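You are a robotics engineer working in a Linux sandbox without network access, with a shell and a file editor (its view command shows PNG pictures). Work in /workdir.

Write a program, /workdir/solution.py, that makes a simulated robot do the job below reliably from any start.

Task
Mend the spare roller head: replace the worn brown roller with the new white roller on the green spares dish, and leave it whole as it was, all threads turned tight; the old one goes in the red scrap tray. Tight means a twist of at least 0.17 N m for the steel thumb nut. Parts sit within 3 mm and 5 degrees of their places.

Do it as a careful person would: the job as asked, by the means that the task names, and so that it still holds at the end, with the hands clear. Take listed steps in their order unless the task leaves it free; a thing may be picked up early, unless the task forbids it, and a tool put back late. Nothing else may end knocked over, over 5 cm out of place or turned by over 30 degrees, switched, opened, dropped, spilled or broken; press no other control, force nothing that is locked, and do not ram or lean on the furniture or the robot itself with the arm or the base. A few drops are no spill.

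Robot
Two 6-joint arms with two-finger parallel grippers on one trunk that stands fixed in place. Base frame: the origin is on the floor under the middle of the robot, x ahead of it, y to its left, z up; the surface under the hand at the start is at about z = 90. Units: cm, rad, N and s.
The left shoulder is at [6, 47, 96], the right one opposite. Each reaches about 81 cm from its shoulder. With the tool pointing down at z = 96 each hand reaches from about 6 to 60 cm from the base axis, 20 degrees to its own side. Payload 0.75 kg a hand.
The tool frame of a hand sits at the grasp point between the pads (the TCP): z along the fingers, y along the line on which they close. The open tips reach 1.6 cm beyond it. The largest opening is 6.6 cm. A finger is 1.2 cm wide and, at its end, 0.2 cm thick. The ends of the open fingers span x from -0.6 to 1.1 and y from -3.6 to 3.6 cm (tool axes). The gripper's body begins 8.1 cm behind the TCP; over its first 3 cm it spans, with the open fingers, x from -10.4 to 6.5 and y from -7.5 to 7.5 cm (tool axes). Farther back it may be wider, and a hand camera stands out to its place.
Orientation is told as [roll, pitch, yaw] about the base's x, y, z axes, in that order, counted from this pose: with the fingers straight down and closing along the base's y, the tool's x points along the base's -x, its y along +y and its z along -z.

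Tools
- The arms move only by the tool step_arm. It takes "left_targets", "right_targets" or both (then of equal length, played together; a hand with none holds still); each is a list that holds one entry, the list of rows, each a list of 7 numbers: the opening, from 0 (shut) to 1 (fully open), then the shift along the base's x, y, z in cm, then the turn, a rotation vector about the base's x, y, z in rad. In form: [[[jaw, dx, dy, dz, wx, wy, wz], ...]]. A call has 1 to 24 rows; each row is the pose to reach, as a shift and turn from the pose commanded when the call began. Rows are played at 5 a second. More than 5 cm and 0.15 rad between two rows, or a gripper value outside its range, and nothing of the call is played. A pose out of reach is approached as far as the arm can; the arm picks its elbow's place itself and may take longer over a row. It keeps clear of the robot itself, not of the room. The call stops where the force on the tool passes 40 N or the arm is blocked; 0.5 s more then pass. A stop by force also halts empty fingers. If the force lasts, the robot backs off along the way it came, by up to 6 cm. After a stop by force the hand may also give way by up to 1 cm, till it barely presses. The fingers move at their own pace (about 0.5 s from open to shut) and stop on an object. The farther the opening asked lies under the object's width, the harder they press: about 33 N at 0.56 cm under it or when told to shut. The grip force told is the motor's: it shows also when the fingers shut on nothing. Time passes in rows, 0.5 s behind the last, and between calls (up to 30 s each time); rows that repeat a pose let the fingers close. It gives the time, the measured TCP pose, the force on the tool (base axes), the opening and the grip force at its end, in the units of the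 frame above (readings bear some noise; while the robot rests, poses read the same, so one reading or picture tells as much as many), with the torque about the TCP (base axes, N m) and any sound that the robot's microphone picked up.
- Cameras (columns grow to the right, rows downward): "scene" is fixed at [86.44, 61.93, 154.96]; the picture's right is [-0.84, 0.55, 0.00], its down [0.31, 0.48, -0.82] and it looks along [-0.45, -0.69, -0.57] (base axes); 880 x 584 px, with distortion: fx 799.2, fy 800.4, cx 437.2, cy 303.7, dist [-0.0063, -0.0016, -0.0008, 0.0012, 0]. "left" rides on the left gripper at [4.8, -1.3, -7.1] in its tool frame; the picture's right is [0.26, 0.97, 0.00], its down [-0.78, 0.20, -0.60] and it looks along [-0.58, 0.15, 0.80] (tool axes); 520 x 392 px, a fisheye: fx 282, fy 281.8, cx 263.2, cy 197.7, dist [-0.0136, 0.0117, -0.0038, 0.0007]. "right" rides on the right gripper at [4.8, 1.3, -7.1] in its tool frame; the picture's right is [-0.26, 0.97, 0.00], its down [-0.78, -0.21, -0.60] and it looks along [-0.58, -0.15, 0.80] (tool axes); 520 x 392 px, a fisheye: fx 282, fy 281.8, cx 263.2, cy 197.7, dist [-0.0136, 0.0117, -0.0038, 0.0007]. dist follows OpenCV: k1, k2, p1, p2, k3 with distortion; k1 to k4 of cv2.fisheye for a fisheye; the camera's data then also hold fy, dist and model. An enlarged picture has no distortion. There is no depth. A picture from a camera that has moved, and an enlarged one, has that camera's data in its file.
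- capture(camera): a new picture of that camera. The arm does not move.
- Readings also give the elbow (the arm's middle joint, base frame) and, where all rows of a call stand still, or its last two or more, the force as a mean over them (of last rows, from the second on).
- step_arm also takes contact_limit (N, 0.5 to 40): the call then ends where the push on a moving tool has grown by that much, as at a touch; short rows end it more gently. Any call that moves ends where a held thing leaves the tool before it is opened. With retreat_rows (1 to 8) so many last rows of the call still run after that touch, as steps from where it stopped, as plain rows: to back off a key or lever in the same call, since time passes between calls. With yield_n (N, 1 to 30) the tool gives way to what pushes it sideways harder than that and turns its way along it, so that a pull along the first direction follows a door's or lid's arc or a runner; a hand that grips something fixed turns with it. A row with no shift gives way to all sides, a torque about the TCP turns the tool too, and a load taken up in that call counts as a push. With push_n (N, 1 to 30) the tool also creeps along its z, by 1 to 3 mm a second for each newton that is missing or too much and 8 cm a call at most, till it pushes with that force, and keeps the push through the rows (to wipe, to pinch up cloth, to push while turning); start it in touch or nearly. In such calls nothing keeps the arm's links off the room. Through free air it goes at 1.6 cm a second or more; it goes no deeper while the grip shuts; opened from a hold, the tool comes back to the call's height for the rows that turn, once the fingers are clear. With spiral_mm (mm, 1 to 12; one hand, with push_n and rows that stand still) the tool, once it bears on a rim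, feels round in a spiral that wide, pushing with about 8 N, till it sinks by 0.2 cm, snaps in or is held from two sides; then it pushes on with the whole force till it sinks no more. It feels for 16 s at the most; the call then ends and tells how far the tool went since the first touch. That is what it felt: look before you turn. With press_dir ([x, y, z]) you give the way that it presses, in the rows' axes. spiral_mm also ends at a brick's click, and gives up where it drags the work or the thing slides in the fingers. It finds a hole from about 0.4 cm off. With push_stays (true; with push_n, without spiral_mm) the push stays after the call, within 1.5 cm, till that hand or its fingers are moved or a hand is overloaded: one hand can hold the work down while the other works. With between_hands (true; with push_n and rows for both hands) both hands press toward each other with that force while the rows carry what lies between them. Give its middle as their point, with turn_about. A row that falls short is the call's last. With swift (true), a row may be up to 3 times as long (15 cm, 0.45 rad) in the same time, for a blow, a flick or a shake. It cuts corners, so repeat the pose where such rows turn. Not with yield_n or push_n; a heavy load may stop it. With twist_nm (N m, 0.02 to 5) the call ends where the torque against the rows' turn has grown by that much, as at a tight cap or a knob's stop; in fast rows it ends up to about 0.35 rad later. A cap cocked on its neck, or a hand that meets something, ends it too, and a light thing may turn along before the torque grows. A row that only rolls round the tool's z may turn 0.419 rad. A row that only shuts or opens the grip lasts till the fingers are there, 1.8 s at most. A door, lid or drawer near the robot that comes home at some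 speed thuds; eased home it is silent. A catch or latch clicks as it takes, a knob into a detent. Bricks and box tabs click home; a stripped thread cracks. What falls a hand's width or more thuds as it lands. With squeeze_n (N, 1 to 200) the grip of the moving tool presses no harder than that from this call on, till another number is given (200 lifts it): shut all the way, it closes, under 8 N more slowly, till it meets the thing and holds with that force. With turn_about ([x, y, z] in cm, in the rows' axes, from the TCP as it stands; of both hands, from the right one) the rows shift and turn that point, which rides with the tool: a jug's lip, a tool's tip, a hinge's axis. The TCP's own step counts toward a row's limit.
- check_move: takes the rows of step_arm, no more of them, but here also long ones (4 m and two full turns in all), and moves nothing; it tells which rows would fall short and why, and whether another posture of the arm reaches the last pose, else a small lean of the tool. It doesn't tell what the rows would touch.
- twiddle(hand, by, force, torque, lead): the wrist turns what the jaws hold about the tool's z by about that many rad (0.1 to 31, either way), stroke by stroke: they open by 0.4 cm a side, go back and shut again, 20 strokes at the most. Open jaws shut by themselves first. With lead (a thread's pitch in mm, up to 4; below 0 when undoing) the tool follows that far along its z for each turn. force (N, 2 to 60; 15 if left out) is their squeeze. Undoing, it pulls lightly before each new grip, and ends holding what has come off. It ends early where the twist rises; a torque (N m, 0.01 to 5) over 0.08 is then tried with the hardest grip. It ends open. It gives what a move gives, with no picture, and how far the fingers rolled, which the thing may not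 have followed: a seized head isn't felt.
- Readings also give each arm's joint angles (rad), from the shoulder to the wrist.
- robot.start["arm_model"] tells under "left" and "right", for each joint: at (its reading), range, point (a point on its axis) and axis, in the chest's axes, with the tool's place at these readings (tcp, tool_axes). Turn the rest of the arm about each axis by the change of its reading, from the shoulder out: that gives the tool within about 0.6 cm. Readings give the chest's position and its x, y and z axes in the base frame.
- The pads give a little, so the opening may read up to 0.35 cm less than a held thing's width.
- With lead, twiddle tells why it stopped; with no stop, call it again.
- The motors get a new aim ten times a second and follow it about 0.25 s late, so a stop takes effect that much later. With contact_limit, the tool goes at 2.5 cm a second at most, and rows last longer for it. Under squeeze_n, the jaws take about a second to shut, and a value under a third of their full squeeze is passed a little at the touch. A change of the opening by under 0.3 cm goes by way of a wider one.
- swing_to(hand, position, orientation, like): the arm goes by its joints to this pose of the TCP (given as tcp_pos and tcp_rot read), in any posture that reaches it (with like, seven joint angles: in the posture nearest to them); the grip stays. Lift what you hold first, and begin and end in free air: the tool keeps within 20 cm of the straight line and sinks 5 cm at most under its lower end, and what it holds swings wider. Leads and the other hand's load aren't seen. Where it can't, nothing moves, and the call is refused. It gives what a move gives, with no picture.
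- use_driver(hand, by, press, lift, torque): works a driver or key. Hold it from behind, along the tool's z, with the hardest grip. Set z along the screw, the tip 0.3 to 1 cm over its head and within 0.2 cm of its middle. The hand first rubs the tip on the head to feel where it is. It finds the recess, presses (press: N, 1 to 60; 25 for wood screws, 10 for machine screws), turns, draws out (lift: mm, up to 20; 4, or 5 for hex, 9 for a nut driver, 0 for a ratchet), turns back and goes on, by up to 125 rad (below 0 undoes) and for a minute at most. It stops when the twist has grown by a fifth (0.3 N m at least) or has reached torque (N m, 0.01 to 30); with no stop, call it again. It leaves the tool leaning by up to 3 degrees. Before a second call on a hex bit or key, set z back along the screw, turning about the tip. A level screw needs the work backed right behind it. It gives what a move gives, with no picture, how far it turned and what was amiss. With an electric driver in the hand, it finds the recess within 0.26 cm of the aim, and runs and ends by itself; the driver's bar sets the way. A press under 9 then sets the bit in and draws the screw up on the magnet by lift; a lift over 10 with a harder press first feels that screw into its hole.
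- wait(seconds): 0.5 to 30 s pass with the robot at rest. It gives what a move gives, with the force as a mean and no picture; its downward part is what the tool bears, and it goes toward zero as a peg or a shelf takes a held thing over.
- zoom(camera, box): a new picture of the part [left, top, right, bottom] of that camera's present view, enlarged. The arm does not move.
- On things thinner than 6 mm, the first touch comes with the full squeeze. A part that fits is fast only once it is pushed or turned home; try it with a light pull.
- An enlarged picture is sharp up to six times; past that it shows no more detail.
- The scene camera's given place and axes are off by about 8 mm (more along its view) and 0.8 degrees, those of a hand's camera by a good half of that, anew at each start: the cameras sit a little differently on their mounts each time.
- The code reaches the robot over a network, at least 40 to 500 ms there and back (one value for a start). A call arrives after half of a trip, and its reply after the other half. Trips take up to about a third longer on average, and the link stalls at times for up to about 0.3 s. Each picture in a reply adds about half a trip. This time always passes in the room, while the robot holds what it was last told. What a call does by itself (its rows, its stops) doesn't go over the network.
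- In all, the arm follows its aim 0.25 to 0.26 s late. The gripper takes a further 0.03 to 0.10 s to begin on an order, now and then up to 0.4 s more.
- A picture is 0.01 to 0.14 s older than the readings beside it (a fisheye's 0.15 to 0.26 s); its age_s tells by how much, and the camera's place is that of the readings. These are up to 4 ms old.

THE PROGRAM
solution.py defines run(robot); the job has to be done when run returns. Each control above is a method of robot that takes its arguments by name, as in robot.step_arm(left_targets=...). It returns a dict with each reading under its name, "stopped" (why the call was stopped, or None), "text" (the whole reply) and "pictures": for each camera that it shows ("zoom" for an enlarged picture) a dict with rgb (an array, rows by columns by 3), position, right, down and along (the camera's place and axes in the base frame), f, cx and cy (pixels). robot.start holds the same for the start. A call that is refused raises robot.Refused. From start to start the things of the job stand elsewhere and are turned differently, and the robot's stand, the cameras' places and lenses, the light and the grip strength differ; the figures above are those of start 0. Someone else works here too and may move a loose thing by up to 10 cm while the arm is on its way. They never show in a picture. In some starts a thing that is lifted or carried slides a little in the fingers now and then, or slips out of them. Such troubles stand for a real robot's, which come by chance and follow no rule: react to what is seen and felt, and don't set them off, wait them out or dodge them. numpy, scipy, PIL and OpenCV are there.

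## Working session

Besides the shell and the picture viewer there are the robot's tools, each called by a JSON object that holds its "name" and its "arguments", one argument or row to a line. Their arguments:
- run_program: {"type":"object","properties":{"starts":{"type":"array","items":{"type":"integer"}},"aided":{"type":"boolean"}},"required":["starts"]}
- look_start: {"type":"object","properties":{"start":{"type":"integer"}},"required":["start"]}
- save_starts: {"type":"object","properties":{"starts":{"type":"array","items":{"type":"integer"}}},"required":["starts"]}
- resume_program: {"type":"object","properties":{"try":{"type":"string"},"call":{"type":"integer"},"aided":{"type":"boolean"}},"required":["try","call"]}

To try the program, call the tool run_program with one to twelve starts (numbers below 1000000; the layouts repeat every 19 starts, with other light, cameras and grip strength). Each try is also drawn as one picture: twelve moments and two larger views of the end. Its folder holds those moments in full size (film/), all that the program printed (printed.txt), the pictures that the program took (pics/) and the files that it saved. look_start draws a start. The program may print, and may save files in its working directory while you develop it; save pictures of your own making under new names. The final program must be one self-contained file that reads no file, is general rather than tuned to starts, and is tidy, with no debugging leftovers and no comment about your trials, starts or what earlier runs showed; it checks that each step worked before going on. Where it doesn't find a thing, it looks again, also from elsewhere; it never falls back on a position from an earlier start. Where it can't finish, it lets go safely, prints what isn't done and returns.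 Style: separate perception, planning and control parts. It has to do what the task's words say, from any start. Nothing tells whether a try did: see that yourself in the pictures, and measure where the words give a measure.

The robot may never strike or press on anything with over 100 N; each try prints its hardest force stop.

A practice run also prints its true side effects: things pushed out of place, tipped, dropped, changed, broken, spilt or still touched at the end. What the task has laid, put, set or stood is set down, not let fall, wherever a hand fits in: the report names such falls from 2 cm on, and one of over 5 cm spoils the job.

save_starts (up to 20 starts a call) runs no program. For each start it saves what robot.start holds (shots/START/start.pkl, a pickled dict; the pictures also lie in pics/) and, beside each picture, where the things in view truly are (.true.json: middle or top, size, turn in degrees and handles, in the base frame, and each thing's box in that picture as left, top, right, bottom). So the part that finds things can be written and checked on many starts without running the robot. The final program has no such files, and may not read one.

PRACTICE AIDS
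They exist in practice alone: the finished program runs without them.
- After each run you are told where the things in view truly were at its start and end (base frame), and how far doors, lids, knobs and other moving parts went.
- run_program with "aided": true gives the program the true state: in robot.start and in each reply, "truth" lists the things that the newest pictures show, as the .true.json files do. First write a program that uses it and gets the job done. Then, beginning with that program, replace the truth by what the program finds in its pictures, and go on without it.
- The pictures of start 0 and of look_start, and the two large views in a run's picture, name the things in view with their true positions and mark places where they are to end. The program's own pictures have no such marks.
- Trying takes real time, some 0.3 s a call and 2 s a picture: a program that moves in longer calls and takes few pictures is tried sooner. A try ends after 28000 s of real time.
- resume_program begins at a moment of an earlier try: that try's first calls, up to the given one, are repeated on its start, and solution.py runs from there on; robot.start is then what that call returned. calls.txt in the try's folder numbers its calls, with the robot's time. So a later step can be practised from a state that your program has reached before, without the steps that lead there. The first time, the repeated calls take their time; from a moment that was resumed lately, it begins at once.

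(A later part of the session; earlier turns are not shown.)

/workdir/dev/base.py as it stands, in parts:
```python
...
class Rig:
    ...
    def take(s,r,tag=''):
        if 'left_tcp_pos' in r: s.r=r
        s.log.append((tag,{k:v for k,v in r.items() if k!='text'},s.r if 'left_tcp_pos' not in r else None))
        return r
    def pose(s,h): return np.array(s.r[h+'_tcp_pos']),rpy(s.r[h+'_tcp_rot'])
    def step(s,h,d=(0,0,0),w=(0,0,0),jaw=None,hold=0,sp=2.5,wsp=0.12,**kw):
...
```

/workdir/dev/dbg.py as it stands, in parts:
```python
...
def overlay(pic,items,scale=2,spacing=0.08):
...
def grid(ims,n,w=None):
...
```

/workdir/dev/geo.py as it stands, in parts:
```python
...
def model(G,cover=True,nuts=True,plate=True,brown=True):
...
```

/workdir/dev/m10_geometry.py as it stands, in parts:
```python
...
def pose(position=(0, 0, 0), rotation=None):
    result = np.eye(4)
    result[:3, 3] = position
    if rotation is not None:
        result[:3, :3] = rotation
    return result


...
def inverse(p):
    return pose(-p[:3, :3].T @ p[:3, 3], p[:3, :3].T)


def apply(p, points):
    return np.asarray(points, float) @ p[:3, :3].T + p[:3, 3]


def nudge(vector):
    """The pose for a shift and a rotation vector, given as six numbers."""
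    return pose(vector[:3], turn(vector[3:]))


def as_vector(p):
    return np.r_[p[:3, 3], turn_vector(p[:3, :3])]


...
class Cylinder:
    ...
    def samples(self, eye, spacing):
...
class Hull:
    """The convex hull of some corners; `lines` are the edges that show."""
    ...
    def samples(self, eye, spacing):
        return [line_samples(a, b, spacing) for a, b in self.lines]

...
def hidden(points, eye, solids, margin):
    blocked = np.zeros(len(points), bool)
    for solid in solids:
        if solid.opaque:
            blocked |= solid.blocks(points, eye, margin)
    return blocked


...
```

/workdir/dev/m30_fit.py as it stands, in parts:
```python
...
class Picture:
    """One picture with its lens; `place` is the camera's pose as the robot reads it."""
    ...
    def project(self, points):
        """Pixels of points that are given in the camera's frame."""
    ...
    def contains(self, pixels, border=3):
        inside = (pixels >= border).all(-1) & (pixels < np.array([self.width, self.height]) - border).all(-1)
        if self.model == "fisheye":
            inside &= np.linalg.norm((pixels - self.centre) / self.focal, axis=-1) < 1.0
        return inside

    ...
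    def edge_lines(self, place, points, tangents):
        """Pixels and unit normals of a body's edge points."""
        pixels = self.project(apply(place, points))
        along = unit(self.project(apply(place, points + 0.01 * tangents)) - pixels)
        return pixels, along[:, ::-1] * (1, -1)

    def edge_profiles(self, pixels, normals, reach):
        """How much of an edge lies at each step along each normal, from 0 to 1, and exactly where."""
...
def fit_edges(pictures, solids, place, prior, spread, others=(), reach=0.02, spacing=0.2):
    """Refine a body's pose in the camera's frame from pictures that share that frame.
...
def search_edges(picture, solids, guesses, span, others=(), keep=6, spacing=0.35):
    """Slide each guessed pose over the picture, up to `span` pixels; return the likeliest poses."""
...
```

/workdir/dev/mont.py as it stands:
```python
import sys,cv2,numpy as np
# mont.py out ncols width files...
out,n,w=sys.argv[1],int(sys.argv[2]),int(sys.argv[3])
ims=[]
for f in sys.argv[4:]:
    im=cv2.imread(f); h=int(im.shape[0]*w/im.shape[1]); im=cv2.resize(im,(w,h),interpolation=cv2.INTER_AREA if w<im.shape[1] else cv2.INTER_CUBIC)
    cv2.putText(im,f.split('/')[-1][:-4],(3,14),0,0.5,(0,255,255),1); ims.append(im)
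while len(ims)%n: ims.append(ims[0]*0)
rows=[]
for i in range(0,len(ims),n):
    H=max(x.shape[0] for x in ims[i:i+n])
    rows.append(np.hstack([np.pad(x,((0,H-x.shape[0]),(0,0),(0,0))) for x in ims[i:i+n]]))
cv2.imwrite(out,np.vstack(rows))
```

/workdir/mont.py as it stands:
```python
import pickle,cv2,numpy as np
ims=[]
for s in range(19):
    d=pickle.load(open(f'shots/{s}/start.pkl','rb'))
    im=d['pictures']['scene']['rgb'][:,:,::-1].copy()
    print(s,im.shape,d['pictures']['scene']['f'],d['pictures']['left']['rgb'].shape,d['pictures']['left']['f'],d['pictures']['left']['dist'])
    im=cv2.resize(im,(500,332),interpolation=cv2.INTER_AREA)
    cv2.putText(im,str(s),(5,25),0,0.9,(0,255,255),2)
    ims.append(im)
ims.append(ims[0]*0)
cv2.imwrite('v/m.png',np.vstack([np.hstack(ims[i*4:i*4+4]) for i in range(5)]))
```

{"name": "run_program", "arguments": {
  "starts": [6,1,13],
  "aided": true
}}

```text
start 6: the program ran to its end; ended at 134 s after 172 calls; force stops 0; side effects: none; picture: runs/005_start6/film.png
truly, at the start (base frame, cm): white roller middle [53.4, 11.9, 91.1], turned 167.0 degrees; white roller middle [44.1, 8.2, 94.7], turned -90.0 degrees; white roller middle [44.1, 11.8, 94.7], turned -90.0 degrees; black rotor plate middle [43.0, 10.0, 96.8], turned -90.0 degrees; clear head cover middle [43.0, 10.0, 97.0], turned -90.0 degrees; steel thumb nut middle [43.0, 15.2, 98.2], turned -90.0 degrees; steel thumb nut middle [43.0, 4.8, 98.2], turned -90.0 degrees; worn brown roller middle [40.9, 10.0, 94.7], turned -90.0 degrees; red scrap tray top [49.3, -10.1, 90.4], turned -101.0 degrees; green spares dish middle [39.6, -6.2, 90.4], turned -84.0 degrees; spare roller head middle [43.0, 10.0, 94.2], turned -90.0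 degrees; red scrap tray middle [49.3, -10.1, 91.2], turned -101.0 degrees; pump plug middle [55.7, -37.7, 107.0], turned -90.0 degrees
truly, at the end (base frame, cm): white roller middle [53.4, 11.9, 91.1], turned 167.0 degrees; white roller middle [44.1, 8.2, 94.7], turned -90.0 degrees; white roller middle [44.1, 11.8, 94.7], turned -90.0 degrees; black rotor plate middle [43.0, 10.0, 96.8], turned -90.0 degrees; clear head cover middle [43.0, 10.0, 97.0], turned -90.0 degrees; steel thumb nut middle [43.0, 15.2, 98.2], turned -90.0 degrees; steel thumb nut middle [43.0, 4.8, 98.2], turned -90.0 degrees; worn brown roller middle [40.9, 10.0, 94.7], turned -90.0 degrees; red scrap tray top [49.3, -10.1, 90.4], turned -101.0 degrees; spare roller head middle [43.0, 10.0, 94.2], turned -90.0 degrees; green spares dish middle [39.6, -6.2, 90.4], turned -84.0 degrees; red scrap tray middle [49.3, -10.1, 91.2], turned -101.0 degrees; pump plug middle [55.7, -37.7, 107.0], turned -90.0 degrees; laptop memory module middle [68.6, 4.3, 90.5], turned 72.0 degrees; memory module middle [70.1, 6.0, 90.2], turned -99.0 degrees; memory module middle [73.3, 8.7, 90.1], turned -99.0 degrees
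3.5, -0.5] T [-0.04, 0.0, -0.02] w 6.59 0.1 stop None
((-4, 0, 12), 0, 0) t 61.4 [39.1, 10.05, 102.08] [0.017, -0.016, -0.002] F [6.1, -6.6, 3.1] T [0.03, 0.08, -0.05] w 6.59 0.1 stop None
((-4, 0, 12), 0, -0.3) t 63.2 [38.87, 9.93, 102.12] [0.002, -0.295, -0.007] F [5.3, -6.6, 1.5] T [0.05, 0.04, -0.06] w 6.59 0.1 stop None
((-4, 0, 12), 0, 0) t 64.9 [38.5, 10.11, 102.78] [-0.005, -0.016, 0.007] F [-5.3, 6.6, -3.8] T [0.01, -0.05, 0.03] w 6.59 0.0 stop None
((-6, 10, 15), 0, 0) t 67.0 [37.27, 19.86, 104.78] [0.002, 0.009, -0.002] F [1.9, -2.0, 0.8] T [0.04, -0.05, 0.06] w 6.59 0.1 stop None
((-6, 0, 17), 0, 0) t 69.2 [37.08, 10.34, 107.19] [-0.003, 0.0, 0.0] F [-4.9, 5.8, -4.1] T [-0.09, -0.01, -0.07] w 6.59 0.0 stop None
0 [[0.07, -0.09, 0.08], [0.07, -0.1, 0.09], [0.12, -0.14, 0.07], [0.14, -0.15, 0.08], [0.21, -0.24, 0.06], [0.25, -0.28, 0.03], [0.34, -0.33, -0.01], [0.45, -0.4, 0.07], [0.46, -0.4, 0.08], [0.53, -0.47, -0.14], [0.52, -0.47, -0.24], [0.52, -0.47, -0.25], [0.48, -0.41, -0.45], [0.47, -0.4, -0.66], [0.42, -0.37, -0.73], [0.4, -0.35, -0.76], [0.32, -0.29, -0.77], [0.14, -0.33, -0.73], [0.13, -0.33, -0.73], [0.04, -0.27, -0.67], [-0.1, -0.31, -0.7], [-0.27, -0.34, -0.74], [-0.31, -0.32, -0.73], [-0.33, -0.29, -0.71], [-0.34, -0.29, -0.67], [-0.32, -0.32, -0.55], [-0.31, -0.32, -0.52], [-0.26, -0.34, -0.22]]
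1 [[0.0, 0.01, 0.03], [0.09, -0.07, 0.03], [0.12, -0.04, 0.0], [0.14, 0.07, -0.25], [0.19, 0.19, -0.5], [0.25, 0.29, -0.43], [0.21, 0.36, -0.49], [0.15, 0.52, -0.4], [0.15, 0.53, -0.4], [0.14, 0.55, -0.38], [0.14, 0.55, -0.37], [0.16, 0.52, -0.17], [0.17, 0.49, -0.06], [0.24, 0.43, 0.2], [0.29, 0.35, 0.2], [0.34, 0.28, 0.27], [0.39, 0.2, 0.27], [0.38, 0.13, 0.27], [0.37, 0.05, 0.28], [0.32, -0.01, 0.28], [0.4, -0.1, 0.24], [0.34, -0.18, 0.22], [0.34, -0.2, 0.23], [0.35, -0.22, 0.23], [0.42, -0.28, 0.21], [0.38, -0.25, 0.09], [0.35, -0.2, -0.15], [0.32, -0.19, -0.3]]
2 [[0.0, 0.01, -0.01], [-0.04, 0.08, 0.0], [-0.12, 0.16, 0.15], [-0.11, 0.16, 0.17], [-0.13, 0.18, 0.3], [-0.15, 0.21, 0.5], [-0.13, 0.21, 0.75], [-0.16, 0.21, 0.97], [-0.11, 0.14, 0.99], [-0.03, 0.1, 0.97], [-0.03, 0.09, 0.91], [-0.04, 0.06, 0.48], [-0.01, 0.08, 0.26], [0.0, 0.06, 0.26], [0.0, 0.06, 0.26], [0.02, 0.04, 0.03], [0.03, 0.03, 0.03], [0.04, 0.01, -0.32], [0.05, 0.0, -0.37], [0.07, 0.01, -0.51], [0.07, 0.0, -0.53], [0.06, -0.01, -0.81], [0.06, 0.0, -0.8], [-0.04, 0.12, -0.79], [-0.05, 0.12, -0.77], [-0.07, 0.14, -0.56], [-0.09, 0.17, -0.48], [-0.12, 0.17, -0.44]]

start 1: the program ran to its end; ended at 228 s after 172 calls; force stops 0; side effects: none; picture: runs/005_start1/film.png
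truly, at the start (base frame, cm): white roller middle [42.8, 0.3, 91.1], turned 45.0 degrees; white roller middle [34.1, 13.2, 94.7], turned -90.0 degrees; white roller middle [34.1, 16.8, 94.7], turned -90.0 degrees; black rotor plate middle [33.0, 15.0, 96.8], turned -90.0 degrees; clear head cover middle [33.0, 15.0, 97.0], turned -90.0 degrees; steel thumb nut middle [33.0, 20.2, 98.2], turned -90.0 degrees; steel thumb nut middle [33.0, 9.8, 98.2], turned -90.0 degrees; worn brown roller middle [30.9, 15.0, 94.7], turned -90.0 degrees; red scrap tray top [35.2, -10.1, 90.4], turned -76.0 degrees; spare roller head middle [33.0, 15.0, 94.2], turned -90.0 degrees; red scrap tray middle [35.2, -10.1, 91.2], turned -76.0 degrees; green spares dish middle [31.1, 2.1, 90.4], turned -116.0 degrees; pump plug middle [45.7, -32.7, 107.0], turned -90.0 degrees; laptop memory module middle [58.6, 9.3, 90.5], turned 72.0 degrees; memory module middle [60.1, 11.0, 90.2], turned -99.0 degrees; memory module middle [63.3, 13.7, 90.1], turned -99.0 degrees
truly, at the end (base frame, cm): white roller middle [42.8, 0.3, 91.1], turned 45.0 degrees; white roller middle [34.1, 13.2, 94.7], turned -90.0 degrees; white roller middle [34.1, 16.8, 94.7], turned -90.0 degrees; black rotor plate middle [33.0, 15.0, 96.8], turned -90.0 degrees; clear head cover middle [33.0, 15.0, 97.0], turned -90.0 degrees; steel thumb nut middle [33.0, 20.2, 98.2], turned -90.0 degrees; steel thumb nut middle [33.0, 9.8, 98.2], turned -90.0 degrees; worn brown roller middle [30.9, 15.0, 94.7], turned -90.0 degrees; red scrap tray top [35.2, -10.1, 90.4], turned -76.0 degrees; spare roller head middle [33.0, 15.0, 94.2], turned -90.0 degrees; pump plug middle [45.7, -32.7, 107.0], turned -90.0 degrees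; green spares dish middle [31.1, 2.1, 90.4], turned -116.0 degrees; red scrap tray middle [35.2, -10.1, 91.2], turned -76.0 degrees; laptop memory module middle [58.6, 9.3, 90.5], turned 72.0 degrees; memory module middle [60.1, 11.0, 90.2], turned -99.0 degrees; memory module middle [63.3, 13.7, 90.1], turned -99.0 degrees
 T [-0.03, -0.09, -0.06] w 6.59 0.0 stop None
((-4, 0, 12), 0, 0) t 106.3 [28.88, 15.0, 101.88] [0.012, 0.0, -0.005] F [-2.4, 3.5, -2.0] T [-0.05, -0.01, -0.04] w 6.59 0.0 stop None
((-4, 0, 12), 0, -0.3) t 110.0 [29.08, 14.73, 101.7] [0.009, -0.293, -0.002] F [2.9, -4.5, 0.4] T [0.04, 0.07, 0.0] w 6.59 0.0 stop None
((-4, 0, 12), 0, 0) t 113.5 [28.61, 15.1, 102.29] [-0.009, -0.01, 0.005] F [-2.0, 3.5, -1.2] T [-0.02, -0.08, 0.03] w 6.59 0.1 stop None
((-6, 10, 15), 0, 0) t 117.8 [27.27, 24.65, 105.04] [0.003, 0.0, 0.0] F [0.3, -1.4, 0.3] T [-0.04, -0.02, 0.05] w 6.59 0.0 stop None
((-6, 0, 17), 0, 0) t 121.6 [27.11, 15.53, 106.95] [-0.004, 0.003, 0.0] F [-2.7, 3.9, -1.6] T [-0.06, -0.02, -0.02] w 6.59 0.0 stop None
0 [[0.04, -0.05, 0.0], [0.04, -0.07, 0.01], [0.07, -0.13, 0.01], [0.08, -0.14, 0.02], [0.11, -0.17, 0.02], [0.25, -0.15, 0.03], [0.29, -0.17, 0.02], [0.43, -0.14, -0.02], [0.46, -0.17, -0.03], [0.47, -0.18, -0.02], [0.47, -0.18, -0.01], [0.47, -0.19, -0.01], [0.46, -0.19, -0.01], [0.35, -0.24, -0.01], [0.3, -0.26, -0.04], [0.27, -0.26, -0.08], [0.16, -0.27, -0.14], [0.03, -0.34, -0.16], [-0.01, -0.31, -0.21], [-0.14, -0.33, -0.27], [-0.21, -0.35, -0.31], [-0.33, -0.27, -0.29], [-0.35, -0.27, -0.3], [-0.35, -0.27, -0.29], [-0.36, -0.27, -0.28], [-0.36, -0.28, -0.26], [-0.37, -0.29, -0.21], [-0.36, -0.3, -0.19]]
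1 [[0.04, 0.02, 0.02], [0.09, 0.04, 0.02], [0.18, 0.08, 0.03], [0.21, 0.11, 0.03], [0.18, 0.19, -0.15], [0.17, 0.29, -0.17], [0.17, 0.35, -0.08], [0.23, 0.49, -0.11], [0.24, 0.51, -0.12], [0.24, 0.52, -0.11], [0.24, 0.52, -0.1], [0.28, 0.51, -0.03], [0.29, 0.5, -0.01], [0.29, 0.48, 0.04], [0.3, 0.47, 0.05], [0.35, 0.28, 0.13], [0.37, 0.2, 0.15], [0.31, 0.12, 0.13], [0.26, -0.01, 0.14], [0.33, -0.07, 0.16], [0.29, -0.2, 0.22], [0.28, -0.33, 0.22], [0.28, -0.34, 0.23], [0.28, -0.35, 0.24], [0.28, -0.35, 0.23], [0.26, -0.32, 0.17], [0.22, -0.3, 0.14], [0.22, -0.25, 0.03]]
2 [[0.0, 0.01, 0.0], [-0.07, 0.08, 0.01], [-0.07, 0.09, 0.02], [-0.1, 0.14, 0.01], [-0.12, 0.23, 0.04], [-0.11, 0.21, 0.17], [-0.11, 0.19, 0.43], [-0.11, 0.2, 0.47], [-0.08, 0.21, 0.48], [-0.02, 0.13, 0.5], [0.02, 0.09, 0.5], [0.02, 0.13, 0.35], [0.03, 0.13, 0.34], [-0.01, 0.13, 0.18], [0.01, 0.11, 0.17], [0.03, 0.08, 0.14], [0.04, 0.1, -0.09], [0.03, 0.11, -0.13], [0.03, 0.12, -0.3], [0.03, 0.12, -0.31], [0.06, 0.08, -0.34], [0.03, 0.14, -0.53], [0.03, 0.15, -0.53], [-0.02, 0.2, -0.54], [-0.02, 0.2, -0.52], [-0.04, 0.26, -0.54], [-0.02, 0.23, -0.35], [-0.05, 0.27, -0.25]]

start 13: the program ran to its end; ended at 235 s after 172 calls; force stops 0; side effects: none; picture: runs/005_start13/film.png
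truly, at the start (base frame, cm): white roller middle [35.1, -0.3, 91.1], turned -5.0 degrees; white roller middle [39.1, 11.8, 94.7], turned -90.0 degrees; black rotor plate middle [38.0, 10.0, 96.8], turned -90.0 degrees; clear head cover middle [38.0, 10.0, 97.0], turned -90.0 degrees; steel thumb nut middle [38.0, 15.2, 98.2], turned -90.0 degrees; steel thumb nut middle [38.0, 4.8, 98.2], turned -90.0 degrees; worn brown roller middle [35.9, 10.0, 94.7], turned -90.0 degrees; red scrap tray top [43.3, -12.4, 90.4], turned -75.0 degrees; green spares dish middle [33.3, -7.0, 90.4], turned -89.0 degrees; spare roller head middle [38.0, 10.0, 94.2], turned -90.0 degrees; red scrap tray middle [43.3, -12.4, 91.2], turned -75.0 degrees; pump plug middle [50.7, -37.7, 107.0], turned -90.0 degrees; laptop memory module middle [63.6, 4.3, 90.5], turned 72.0 degrees; memory module middle [65.1, 6.0, 90.2], turned -99.0 degrees; memory module middle [68.3, 8.7, 90.1], turned -99.0 degrees; flow cell middle [71.8, 22.2, 94.3], turned -112.0 degrees
truly, at the end (base frame, cm): white roller middle [35.1, -0.3, 91.1], turned -5.0 degrees; white roller middle [39.1, 8.2, 94.7], turned -90.0 degrees; white roller middle [39.1, 11.8, 94.7], turned -90.0 degrees; black rotor plate middle [38.0, 10.0, 96.8], turned -90.0 degrees; clear head cover middle [38.0, 10.0, 97.0], turned -90.0 degrees; steel thumb nut middle [38.0, 15.2, 98.2], turned -90.0 degrees; steel thumb nut middle [38.0, 4.8, 98.2], turned -90.0 degrees; worn brown roller middle [35.9, 10.0, 94.7], turned -90.0 degrees; red scrap tray top [43.3, -12.4, 90.4], turned -75.0 degrees; spare roller head middle [38.0, 10.0, 94.2], turned -90.0 degrees; green spares dish middle [33.3, -7.0, 90.4], turned -89.0 degrees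; pump plug middle [50.7, -37.7, 107.0], turned -90.0 degrees; red scrap tray middle [43.3, -12.4, 91.2], turned -75.0 degrees; laptop memory module middle [63.6, 4.3, 90.5], turned 72.0 degrees; memory module middle [65.1, 6.0, 90.2], turned -99.0 degrees; memory module middle [68.3, 8.7, 90.1], turned -99.0 degrees
3] T [0.0, -0.04, -0.06] w 6.59 0.0 stop None
((-4, 0, 12), 0, 0) t 109.1 [33.96, 10.02, 101.93] [0.011, -0.007, -0.001] F [-2.6, 3.1, -0.1] T [0.05, 0.02, -0.04] w 6.59 0.0 stop None
((-4, 0, 12), 0, -0.3) t 112.9 [34.04, 9.68, 101.3] [0.012, -0.291, -0.007] F [4.1, -4.9, 1.7] T [0.05, 0.09, -0.03] w 6.59 0.0 stop None
((-4, 0, 12), 0, 0) t 116.7 [33.6, 10.1, 102.68] [-0.004, -0.012, 0.009] F [-3.9, 4.0, -2.3] T [-0.03, -0.06, 0.05] w 6.59 0.1 stop None
((-6, 10, 15), 0, 0) t 120.7 [32.26, 19.65, 104.82] [0.002, 0.007, 0.0] F [3.2, -5.0, 1.4] T [-0.01, -0.05, 0.04] w 6.59 0.1 stop None
((-6, 0, 17), 0, 0) t 124.6 [32.05, 10.48, 107.16] [-0.006, 0.002, -0.004] F [-2.8, 4.9, -3.3] T [-0.09, -0.04, -0.04] w 6.59 0.1 stop None
0 [[0.01, -0.07, 0.0], [0.02, -0.1, -0.01], [0.11, -0.18, 0.08], [0.15, -0.24, 0.08], [0.18, -0.27, 0.09], [0.26, -0.25, 0.11], [0.32, -0.24, 0.09], [0.52, -0.25, 0.06], [0.53, -0.25, 0.07], [0.54, -0.25, 0.07], [0.56, -0.27, 0.06], [0.57, -0.28, 0.01], [0.53, -0.27, -0.03], [0.48, -0.24, -0.17], [0.4, -0.23, -0.31], [0.29, -0.31, -0.38], [0.24, -0.32, -0.57], [0.16, -0.31, -0.58], [0.0, -0.29, -0.55], [-0.03, -0.32, -0.6], [-0.18, -0.32, -0.51], [-0.29, -0.3, -0.57], [-0.3, -0.29, -0.57], [-0.31, -0.29, -0.56], [-0.33, -0.28, -0.54], [-0.32, -0.26, -0.49], [-0.31, -0.28, -0.39], [-0.29, -0.29, -0.36]]
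1 [[0.01, 0.0, 0.02], [0.05, 0.01, 0.03], [0.16, 0.07, -0.03], [0.17, 0.08, -0.04], [0.19, 0.19, -0.2], [0.15, 0.31, -0.25], [0.2, 0.36, -0.26], [0.19, 0.46, -0.2], [0.2, 0.46, -0.2], [0.2, 0.47, -0.19], [0.2, 0.49, -0.17], [0.19, 0.49, -0.05], [0.23, 0.45, 0.07], [0.22, 0.41, 0.14], [0.29, 0.35, 0.31], [0.3, 0.31, 0.39], [0.34, 0.24, 0.37], [0.37, 0.09, 0.35], [0.35, 0.09, 0.38], [0.37, -0.07, 0.39], [0.32, -0.12, 0.38], [0.38, -0.24, 0.37], [0.38, -0.26, 0.38], [0.37, -0.26, 0.38], [0.38, -0.29, 0.35], [0.36, -0.24, 0.26], [0.32, -0.2, 0.09], [0.32, -0.19, 0.08]]
2 [[-0.03, 0.07, -0.13], [-0.03, 0.08, -0.11], [-0.09, 0.15, -0.11], [-0.12, 0.2, 0.02], [-0.08, 0.15, 0.29], [-0.09, 0.17, 0.32], [-0.1, 0.19, 0.62], [-0.11, 0.21, 0.64], [-0.11, 0.21, 0.66], [-0.07, 0.15, 0.67], [-0.03, 0.12, 0.67], [0.0, 0.09, 0.52], [0.0, 0.08, 0.46], [0.0, 0.07, 0.31], [0.0, 0.08, 0.29], [0.03, 0.05, 0.13], [0.01, 0.08, -0.07], [0.0, 0.08, -0.19], [0.02, 0.04, -0.31], [0.03, 0.04, -0.32], [0.06, 0.06, -0.44], [0.05, 0.02, -0.53], [0.03, 0.05, -0.53], [0.03, 0.06, -0.52], [0.0, 0.11, -0.52], [-0.03, 0.16, -0.51], [-0.07, 0.22, -0.38], [-0.09, 0.26, -0.33]]
```

```bash
cd /workdir/runs/005_start6/pics; ls *.png | head -20 | tr '\n' ' '; Z=($(ls *zoom.png)); L=($(ls *left.png)); python3 /workdir/dev/mont.py /workdir/v/a.png 3 640 ${Z[0]} ${Z[2]} ${Z[4]} ${L[1]} ${L[3]} ${L[5]} ${Z[5]} ${Z[6]} ${Z[7]}
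```

```text
000_left.png 000_right.png 000_scene.png 006_left.png 007_zoom.png 009_left.png 010_zoom.png 013_left.png 014_zoom.png 016_left.png 017_zoom.png 019_left.png 020_zoom.png 021_zoom.png 025_zoom.png 028_zoom.png 032_left.png 033_zoom.png 035_left.png 036_zoom.png 
```

View /workdir/v/a.png

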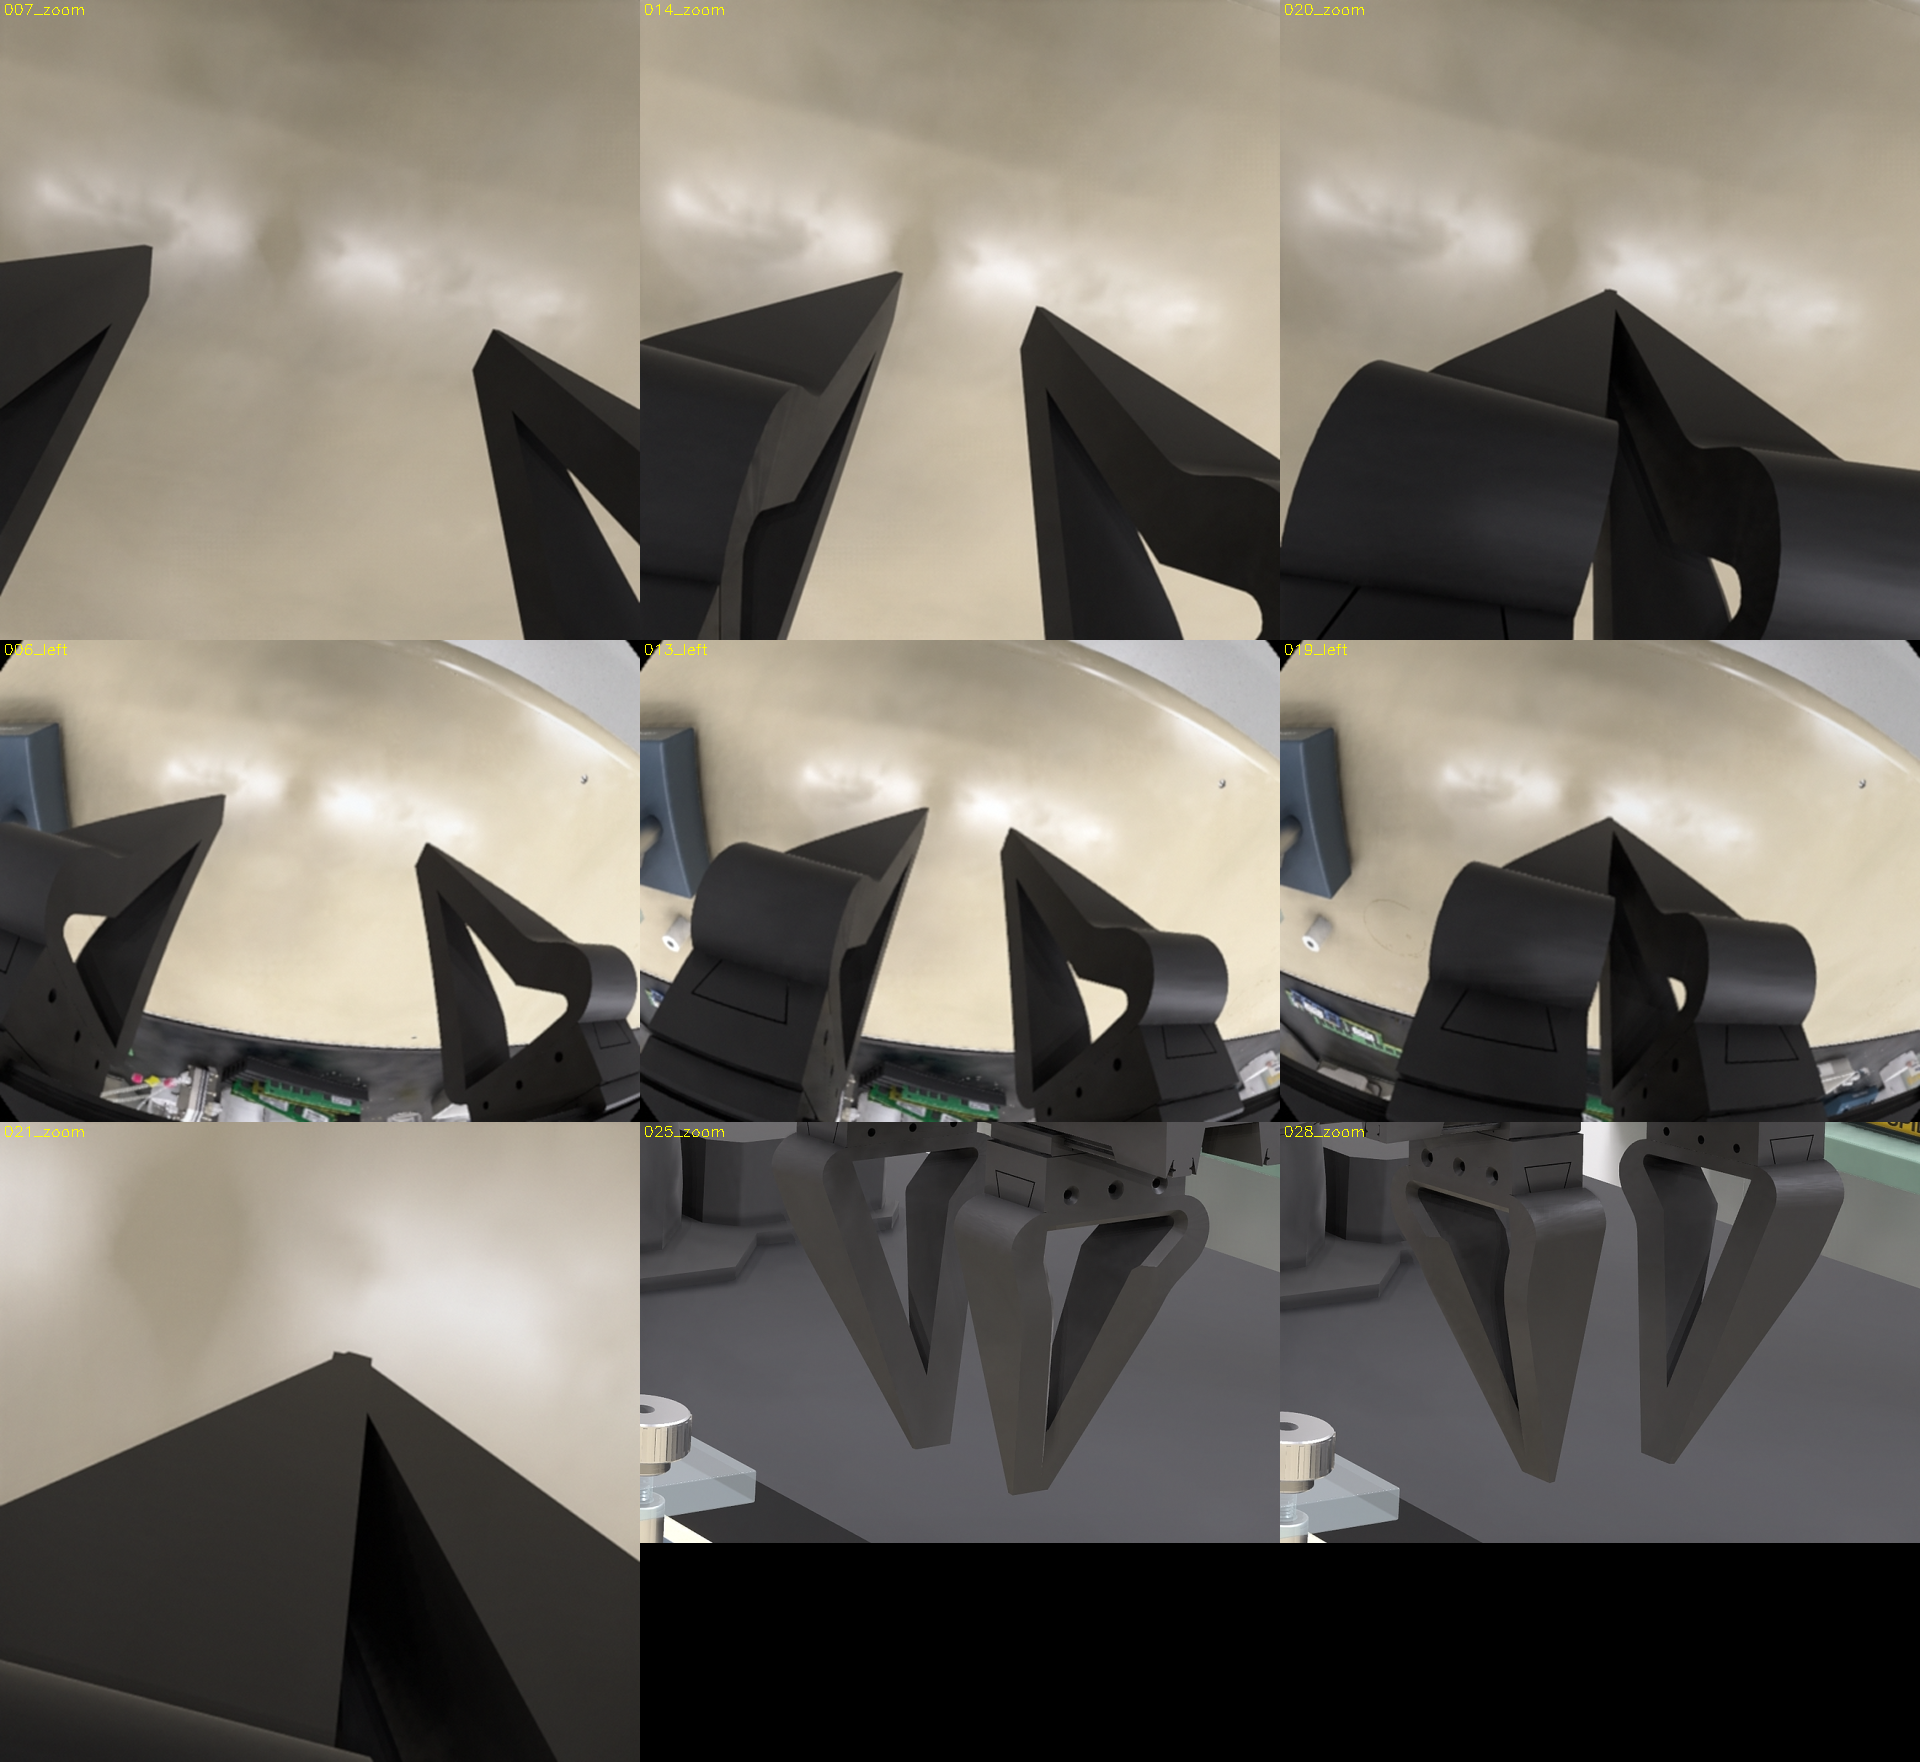

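```bash
cd /workdir/dev; cat > bundle.py <<'E'
from dbg import *
def allsamples(solids,eye,spacing):
    f=[(p,t,np.full(len(p),100*i+j)) for i,s in enumerate(solids) for j,(p,t) in enumerate(s.samples(eye,spacing))]
    return [np.concatenate(c) for c in zip(*f)]
def bundle(G,free,views,poses,priors,sig=(3,2,1.5,1,1,1),spacing=0.15,gprior=0.3,verbose=True):
    """views: dict(pics, model(G)->solids, pose id, others(place)->list); poses dict id->4x4; priors id->(T,spread)"""
    ids=list(poses); n=len(free); N=n+6*len(ids); G0=dict(G)
    for sigma in sig:
        A=np.zeros((N,N)); b=np.zeros(N)
        for i,k in enumerate(free): A[i,i]+=gprior**-2; b[i]-=(G[k]-G0[k])*gprior**-2
        for j,k in enumerate(ids):
            T,sp=priors[k]; sl=slice(n+6*j,n+6*j+6); sp=np.array(sp); W=np.diag(sp**-2.) if sp.ndim==1 else np.linalg.inv(sp)
            A[sl,sl]+=W; b[sl]-=W@as_vector(inverse(T)@poses[k])
        sup=[]; cache={}
        def mdl(v,k):
            key=(v.get('key',id(v['model'])),k)
            if key not in cache: cache[key]=v['model'](G if k is None else {**G,k:G[k]+1e-5})
            return cache[key]
        for v in views:
            place=poses[v['id']]; eye=inverse(place)[:3,3]; S=mdl(v,None)
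            P,T,g=allsamples(S,eye,spacing)
            keep=~hidden(P,eye,S,-.03)
            for o,op,m in v.get('others',()):
                bk=inverse(op); keep&=~hidden(apply(bk@place,P),bk[:3,3],o,m)
            dP=[]
            for k in free:
                Q=allsamples(mdl(v,k),eye,spacing)[0]
                dP.append((Q-P)*1e5 if len(Q)==len(P) else P*0)
            for pic in v['pics']:
                px,nr=pic.edge_lines(place,P,T); m=keep&pic.contains(px)
                if not m.any(): continue
                px,nr,Pm=px[m],nr[m],P[m]
                st,off=pic.edge_profiles(px,nr,int(2.5*sigma+2))
                bel=st*np.exp(-.5*(off/sigma)**2); tot=bel.sum(1); miss=(bel*off).sum(1)/(tot+1e-9)
                w=tot/(tot+.15)/np.sqrt(np.bincount(g[m])[g[m]])/sigma**2
                J=[((pic.project(apply(place,Pm+1e-4*d[m]))-px)*nr).sum(1)*1e4 for d in dP]
                J+=[((pic.project(apply(place@nudge(1e-4*a),Pm))-px)*nr).sum(1)*1e4 for a in np.eye(6)]
                J=np.stack(J,1); j=ids.index(v['id']); ix=np.r_[np.arange(n),n+6*j+np.arange(6)].astype(int)
                A[np.ix_(ix,ix)]+=J.T@(J*w[:,None]); b[ix]+=J.T@(w*miss); sup.append(bel.max(1).mean())
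        x=np.linalg.solve(A,b)
        for i,k in enumerate(free): G[k]+=x[i]
        for j,k in enumerate(ids): poses[k]=poses[k]@nudge(x[n+6*j:n+6*j+6])
        if verbose: print(sigma,'support',np.mean(sup).round(3))
    C=np.linalg.inv(A)
    if verbose: print({k:(round(float(G[k]),3),round(float(np.sqrt(C[i,i])),3)) for i,k in enumerate(free)})
    return G,poses
def tool_of(r,h):
    return pose(r[h+'_tcp_pos'],Rotation.from_euler('xyz',r[h+'_tcp_rot']).as_matrix()@TOOL_DOWN)
def loadlog(run):
    st,log=pickle.load(open(f'/workdir/runs/{run}/log.pkl','rb')); out=[]
    for tag,r,last in log:
        if r.get('pictures'): out.append((tag,Picture(list(r['pictures'].values())[0]),last if last else r))
    return st,out
E
cat > fing.py <<'E'
from bundle import *
F=dict(ax=-.6,ay=0,tz=1.6,bx=.6,by=0,cy=.12,fx=-2.3,fy=.2,ox=1.7,oy=1.6,nx=1.7,ny=.15)
def fingers(F,w):
    f=type('f',(),F); S=[]
    for s in(-1,1):
        def p(x,y,z): return (x,s*(w/2+y),z)
        A,B,C,D=p(f.ax,f.ay,f.tz),p(f.bx,f.by,f.tz),p(f.bx,f.cy,f.tz),p(f.ax,f.cy,f.tz)
        A2,B2,C2=p(f.fx,f.fy,-3.4),p(f.nx,f.ny,-1.4),p(f.ox,f.oy,-1.4)
        S.append(Hull([A,B,C,D,A2,B2,C2,p(-1.5,1.5,-1.4)],[(A,A2),(A,B),(C,C2)]))
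    return S
if __name__=='__main__':
    views=[];poses={};priors={}
    for run in ['005_start6','005_start1','005_start13']:
        st,L=loadlog(run)
        for tag,pic,r in L:
            w=r['left_gripper_width']
            if tag=='finger' and w>2:
                if run not in poses:
                    T=inverse(pic.place)@tool_of(r,'left'); priors[run]=(T,[.4,.4,.4,.007,.007,.007]); print(inverse(T))
                    S=fingers(F,w); c=search_edges(pic,S,[T],25,keep=1,spacing=.15); 
                    poses[run]=fit_edges([pic],S,c[0],T,[.4,.4,.4,.007,.007,.007],reach=.04).place
                views.append(dict(pics=[pic],id=run,key=w,model=lambda F,w=w:fingers(F,w)))
    bundle(F,['ay','by','cy','fx','fy','ox','oy'],views,poses,priors,sig=(10,8,6,4,3,2,1.5,1,1,1),spacing=.1)
    for k in poses: print(k,as_vector(inverse(priors[k][0])@poses[k]))
    cv2.imwrite('/workdir/v/a.png',grid([overlay(v['pics'][0],[(v['model'](F),poses[v['id']],())],1) for v in views[1::2]],3))
E
python3 fing.py
```

```text
[[ 0.254 -0.777 -0.576  4.5  ]
 [ 0.967  0.204  0.152 -1.18 ]
 [-0.    -0.596  0.803 -6.63 ]
 [ 0.     0.     0.     1.   ]]
[[ 0.257 -0.776 -0.576  4.721]
 [ 0.966  0.207  0.153 -1.296]
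 [ 0.001 -0.596  0.803 -7.163]
 [ 0.     0.     0.     1.   ]]
[[ 0.254 -0.776 -0.578  4.902]
 [ 0.967  0.202  0.153 -1.264]
 [-0.002 -0.598  0.802 -7.24 ]
 [ 0.     0.     0.     1.   ]]
10 support 0.731
8 support 0.807
6 support 0.835
4 support 0.88
3 support 0.868
2 support 0.867
1.5 support 0.883
1 support 0.875
1 support 0.814
1 support 0.853
{'ay': (0.0, 0.3), 'by': (0.0, 0.3), 'cy': (0.259, 0.036), 'fx': (-2.472, 0.044), 'fy': (0.546, 0.013), 'ox': (1.135, 0.026), 'oy': (1.743, 0.041)}
005_start6 [-0.431  0.215  0.977  0.006 -0.001  0.003]
005_start1 [ 0.022  0.331  0.016  0.004  0.004 -0.001]
005_start13 [-0.281 -0.007 -0.374 -0.004 -0.001  0.007]
```

View /workdir/v/a.png

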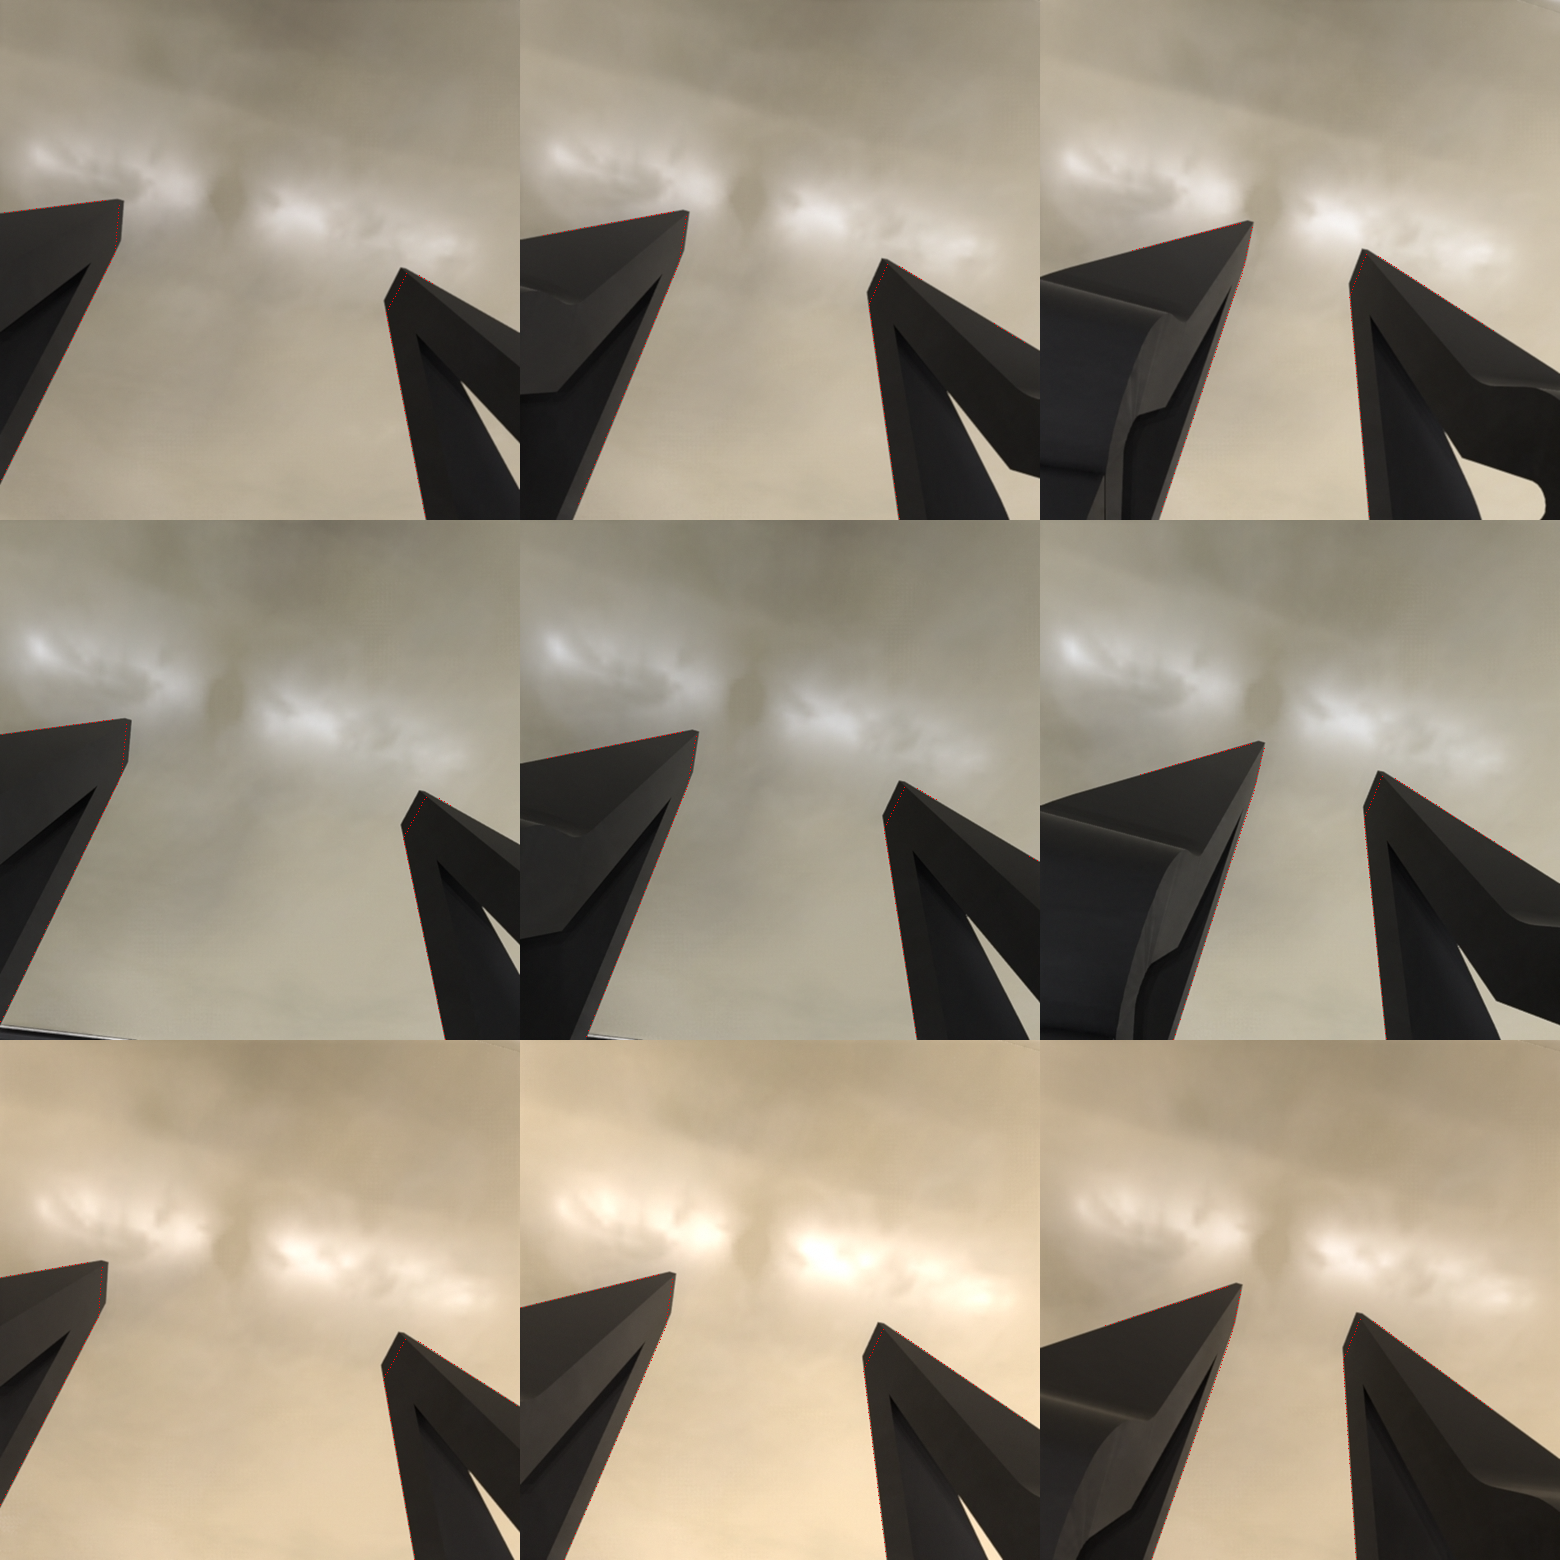

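```bash
cd /workdir/dev; cat > fing.py <<'E'
from bundle import *
F=dict(hx=.55,ay=-.1,tz=1.6,cy=.2,fx=-2.47,fy=.5,ox=1.15,oy=1.74,nx=1.2,ny=.15,dz=0)
def fingers(F,w):
    f=type('f',(),F); S=[]
    for s in(-1,1):
        def p(x,y,z): return (x,s*(w/2+y),z)
        A,B,C,D=p(-f.hx,f.ay,f.tz+f.dz),p(f.hx,f.ay,f.tz),p(f.hx,f.cy,f.tz),p(-f.hx,f.cy,f.tz)
        A2,B2,C2=p(f.fx,f.fy,-3.4),p(f.nx,f.ny,-1.4),p(f.ox,f.oy,-1.4)
        S.append(Hull([A,B,C,D,A2,B2,C2,p(-1.5,1.5,-1.4)],[(A,A2),(A,B),(C,C2),(B,C)]))
    return S
if __name__=='__main__':
    views=[];poses={};priors={}
    for run in ['005_start6','005_start1','005_start13']:
        st,L=loadlog(run)
        for tag,pic,r in L:
            w=r['left_gripper_width']
            if tag=='finger' and w>2:
                if run not in poses:
                    T=inverse(pic.place)@tool_of(r,'left'); priors[run]=(T,[.4,.4,.4,.007,.007,.007])
                    S=fingers(F,w); c=search_edges(pic,S,[T],25,keep=1,spacing=.15); 
                    poses[run]=fit_edges([pic],S,c[0],T,[.4,.4,.4,.007,.007,.007],reach=.04).place
                views.append(dict(pics=[pic],id=run,key=w,model=lambda F,w=w:fingers(F,w)))
    bundle(F,['hx','ay','cy','fx','fy','ox','oy'],views,poses,priors,sig=(6,4,3,2,1.5,1,1,1),spacing=.0731)
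    for k in poses: print(k,as_vector(inverse(priors[k][0])@poses[k]), inverse(poses[k])[:3,3])
    pickle.dump((F,poses),open('fing.pkl','wb'))
    cv2.imwrite('/workdir/v/a.png',grid([overlay(v['pics'][0],[(v['model'](F),poses[v['id']],())],2,.03)[300:800,100:1000] for v in views[1:6:2]+views[0:1]],2))
E
python3 fing.py
```

```text
6 support 0.944
4 support 0.978
3 support 0.977
2 support 0.973
1.5 support 0.977
1 support 0.964
1 support 0.964
1 support 0.964
{'hx': (0.494, 0.006), 'ay': (-0.009, 0.006), 'cy': (0.152, 0.014), 'fx': (-2.287, 0.044), 'fy': (0.491, 0.011), 'ox': (1.074, 0.022), 'oy': (1.53, 0.038)}
005_start6 [-0.448  0.213  1.412  0.005 -0.002  0.002] [ 4.932 -1.437 -8.044]
005_start1 [ 0.009  0.334  0.445  0.001  0.004 -0.002] [ 4.744 -1.631 -7.588]
005_start13 [-0.303 -0.004  0.06  -0.005 -0.003  0.005] [ 5.173 -1.25  -7.324]
```

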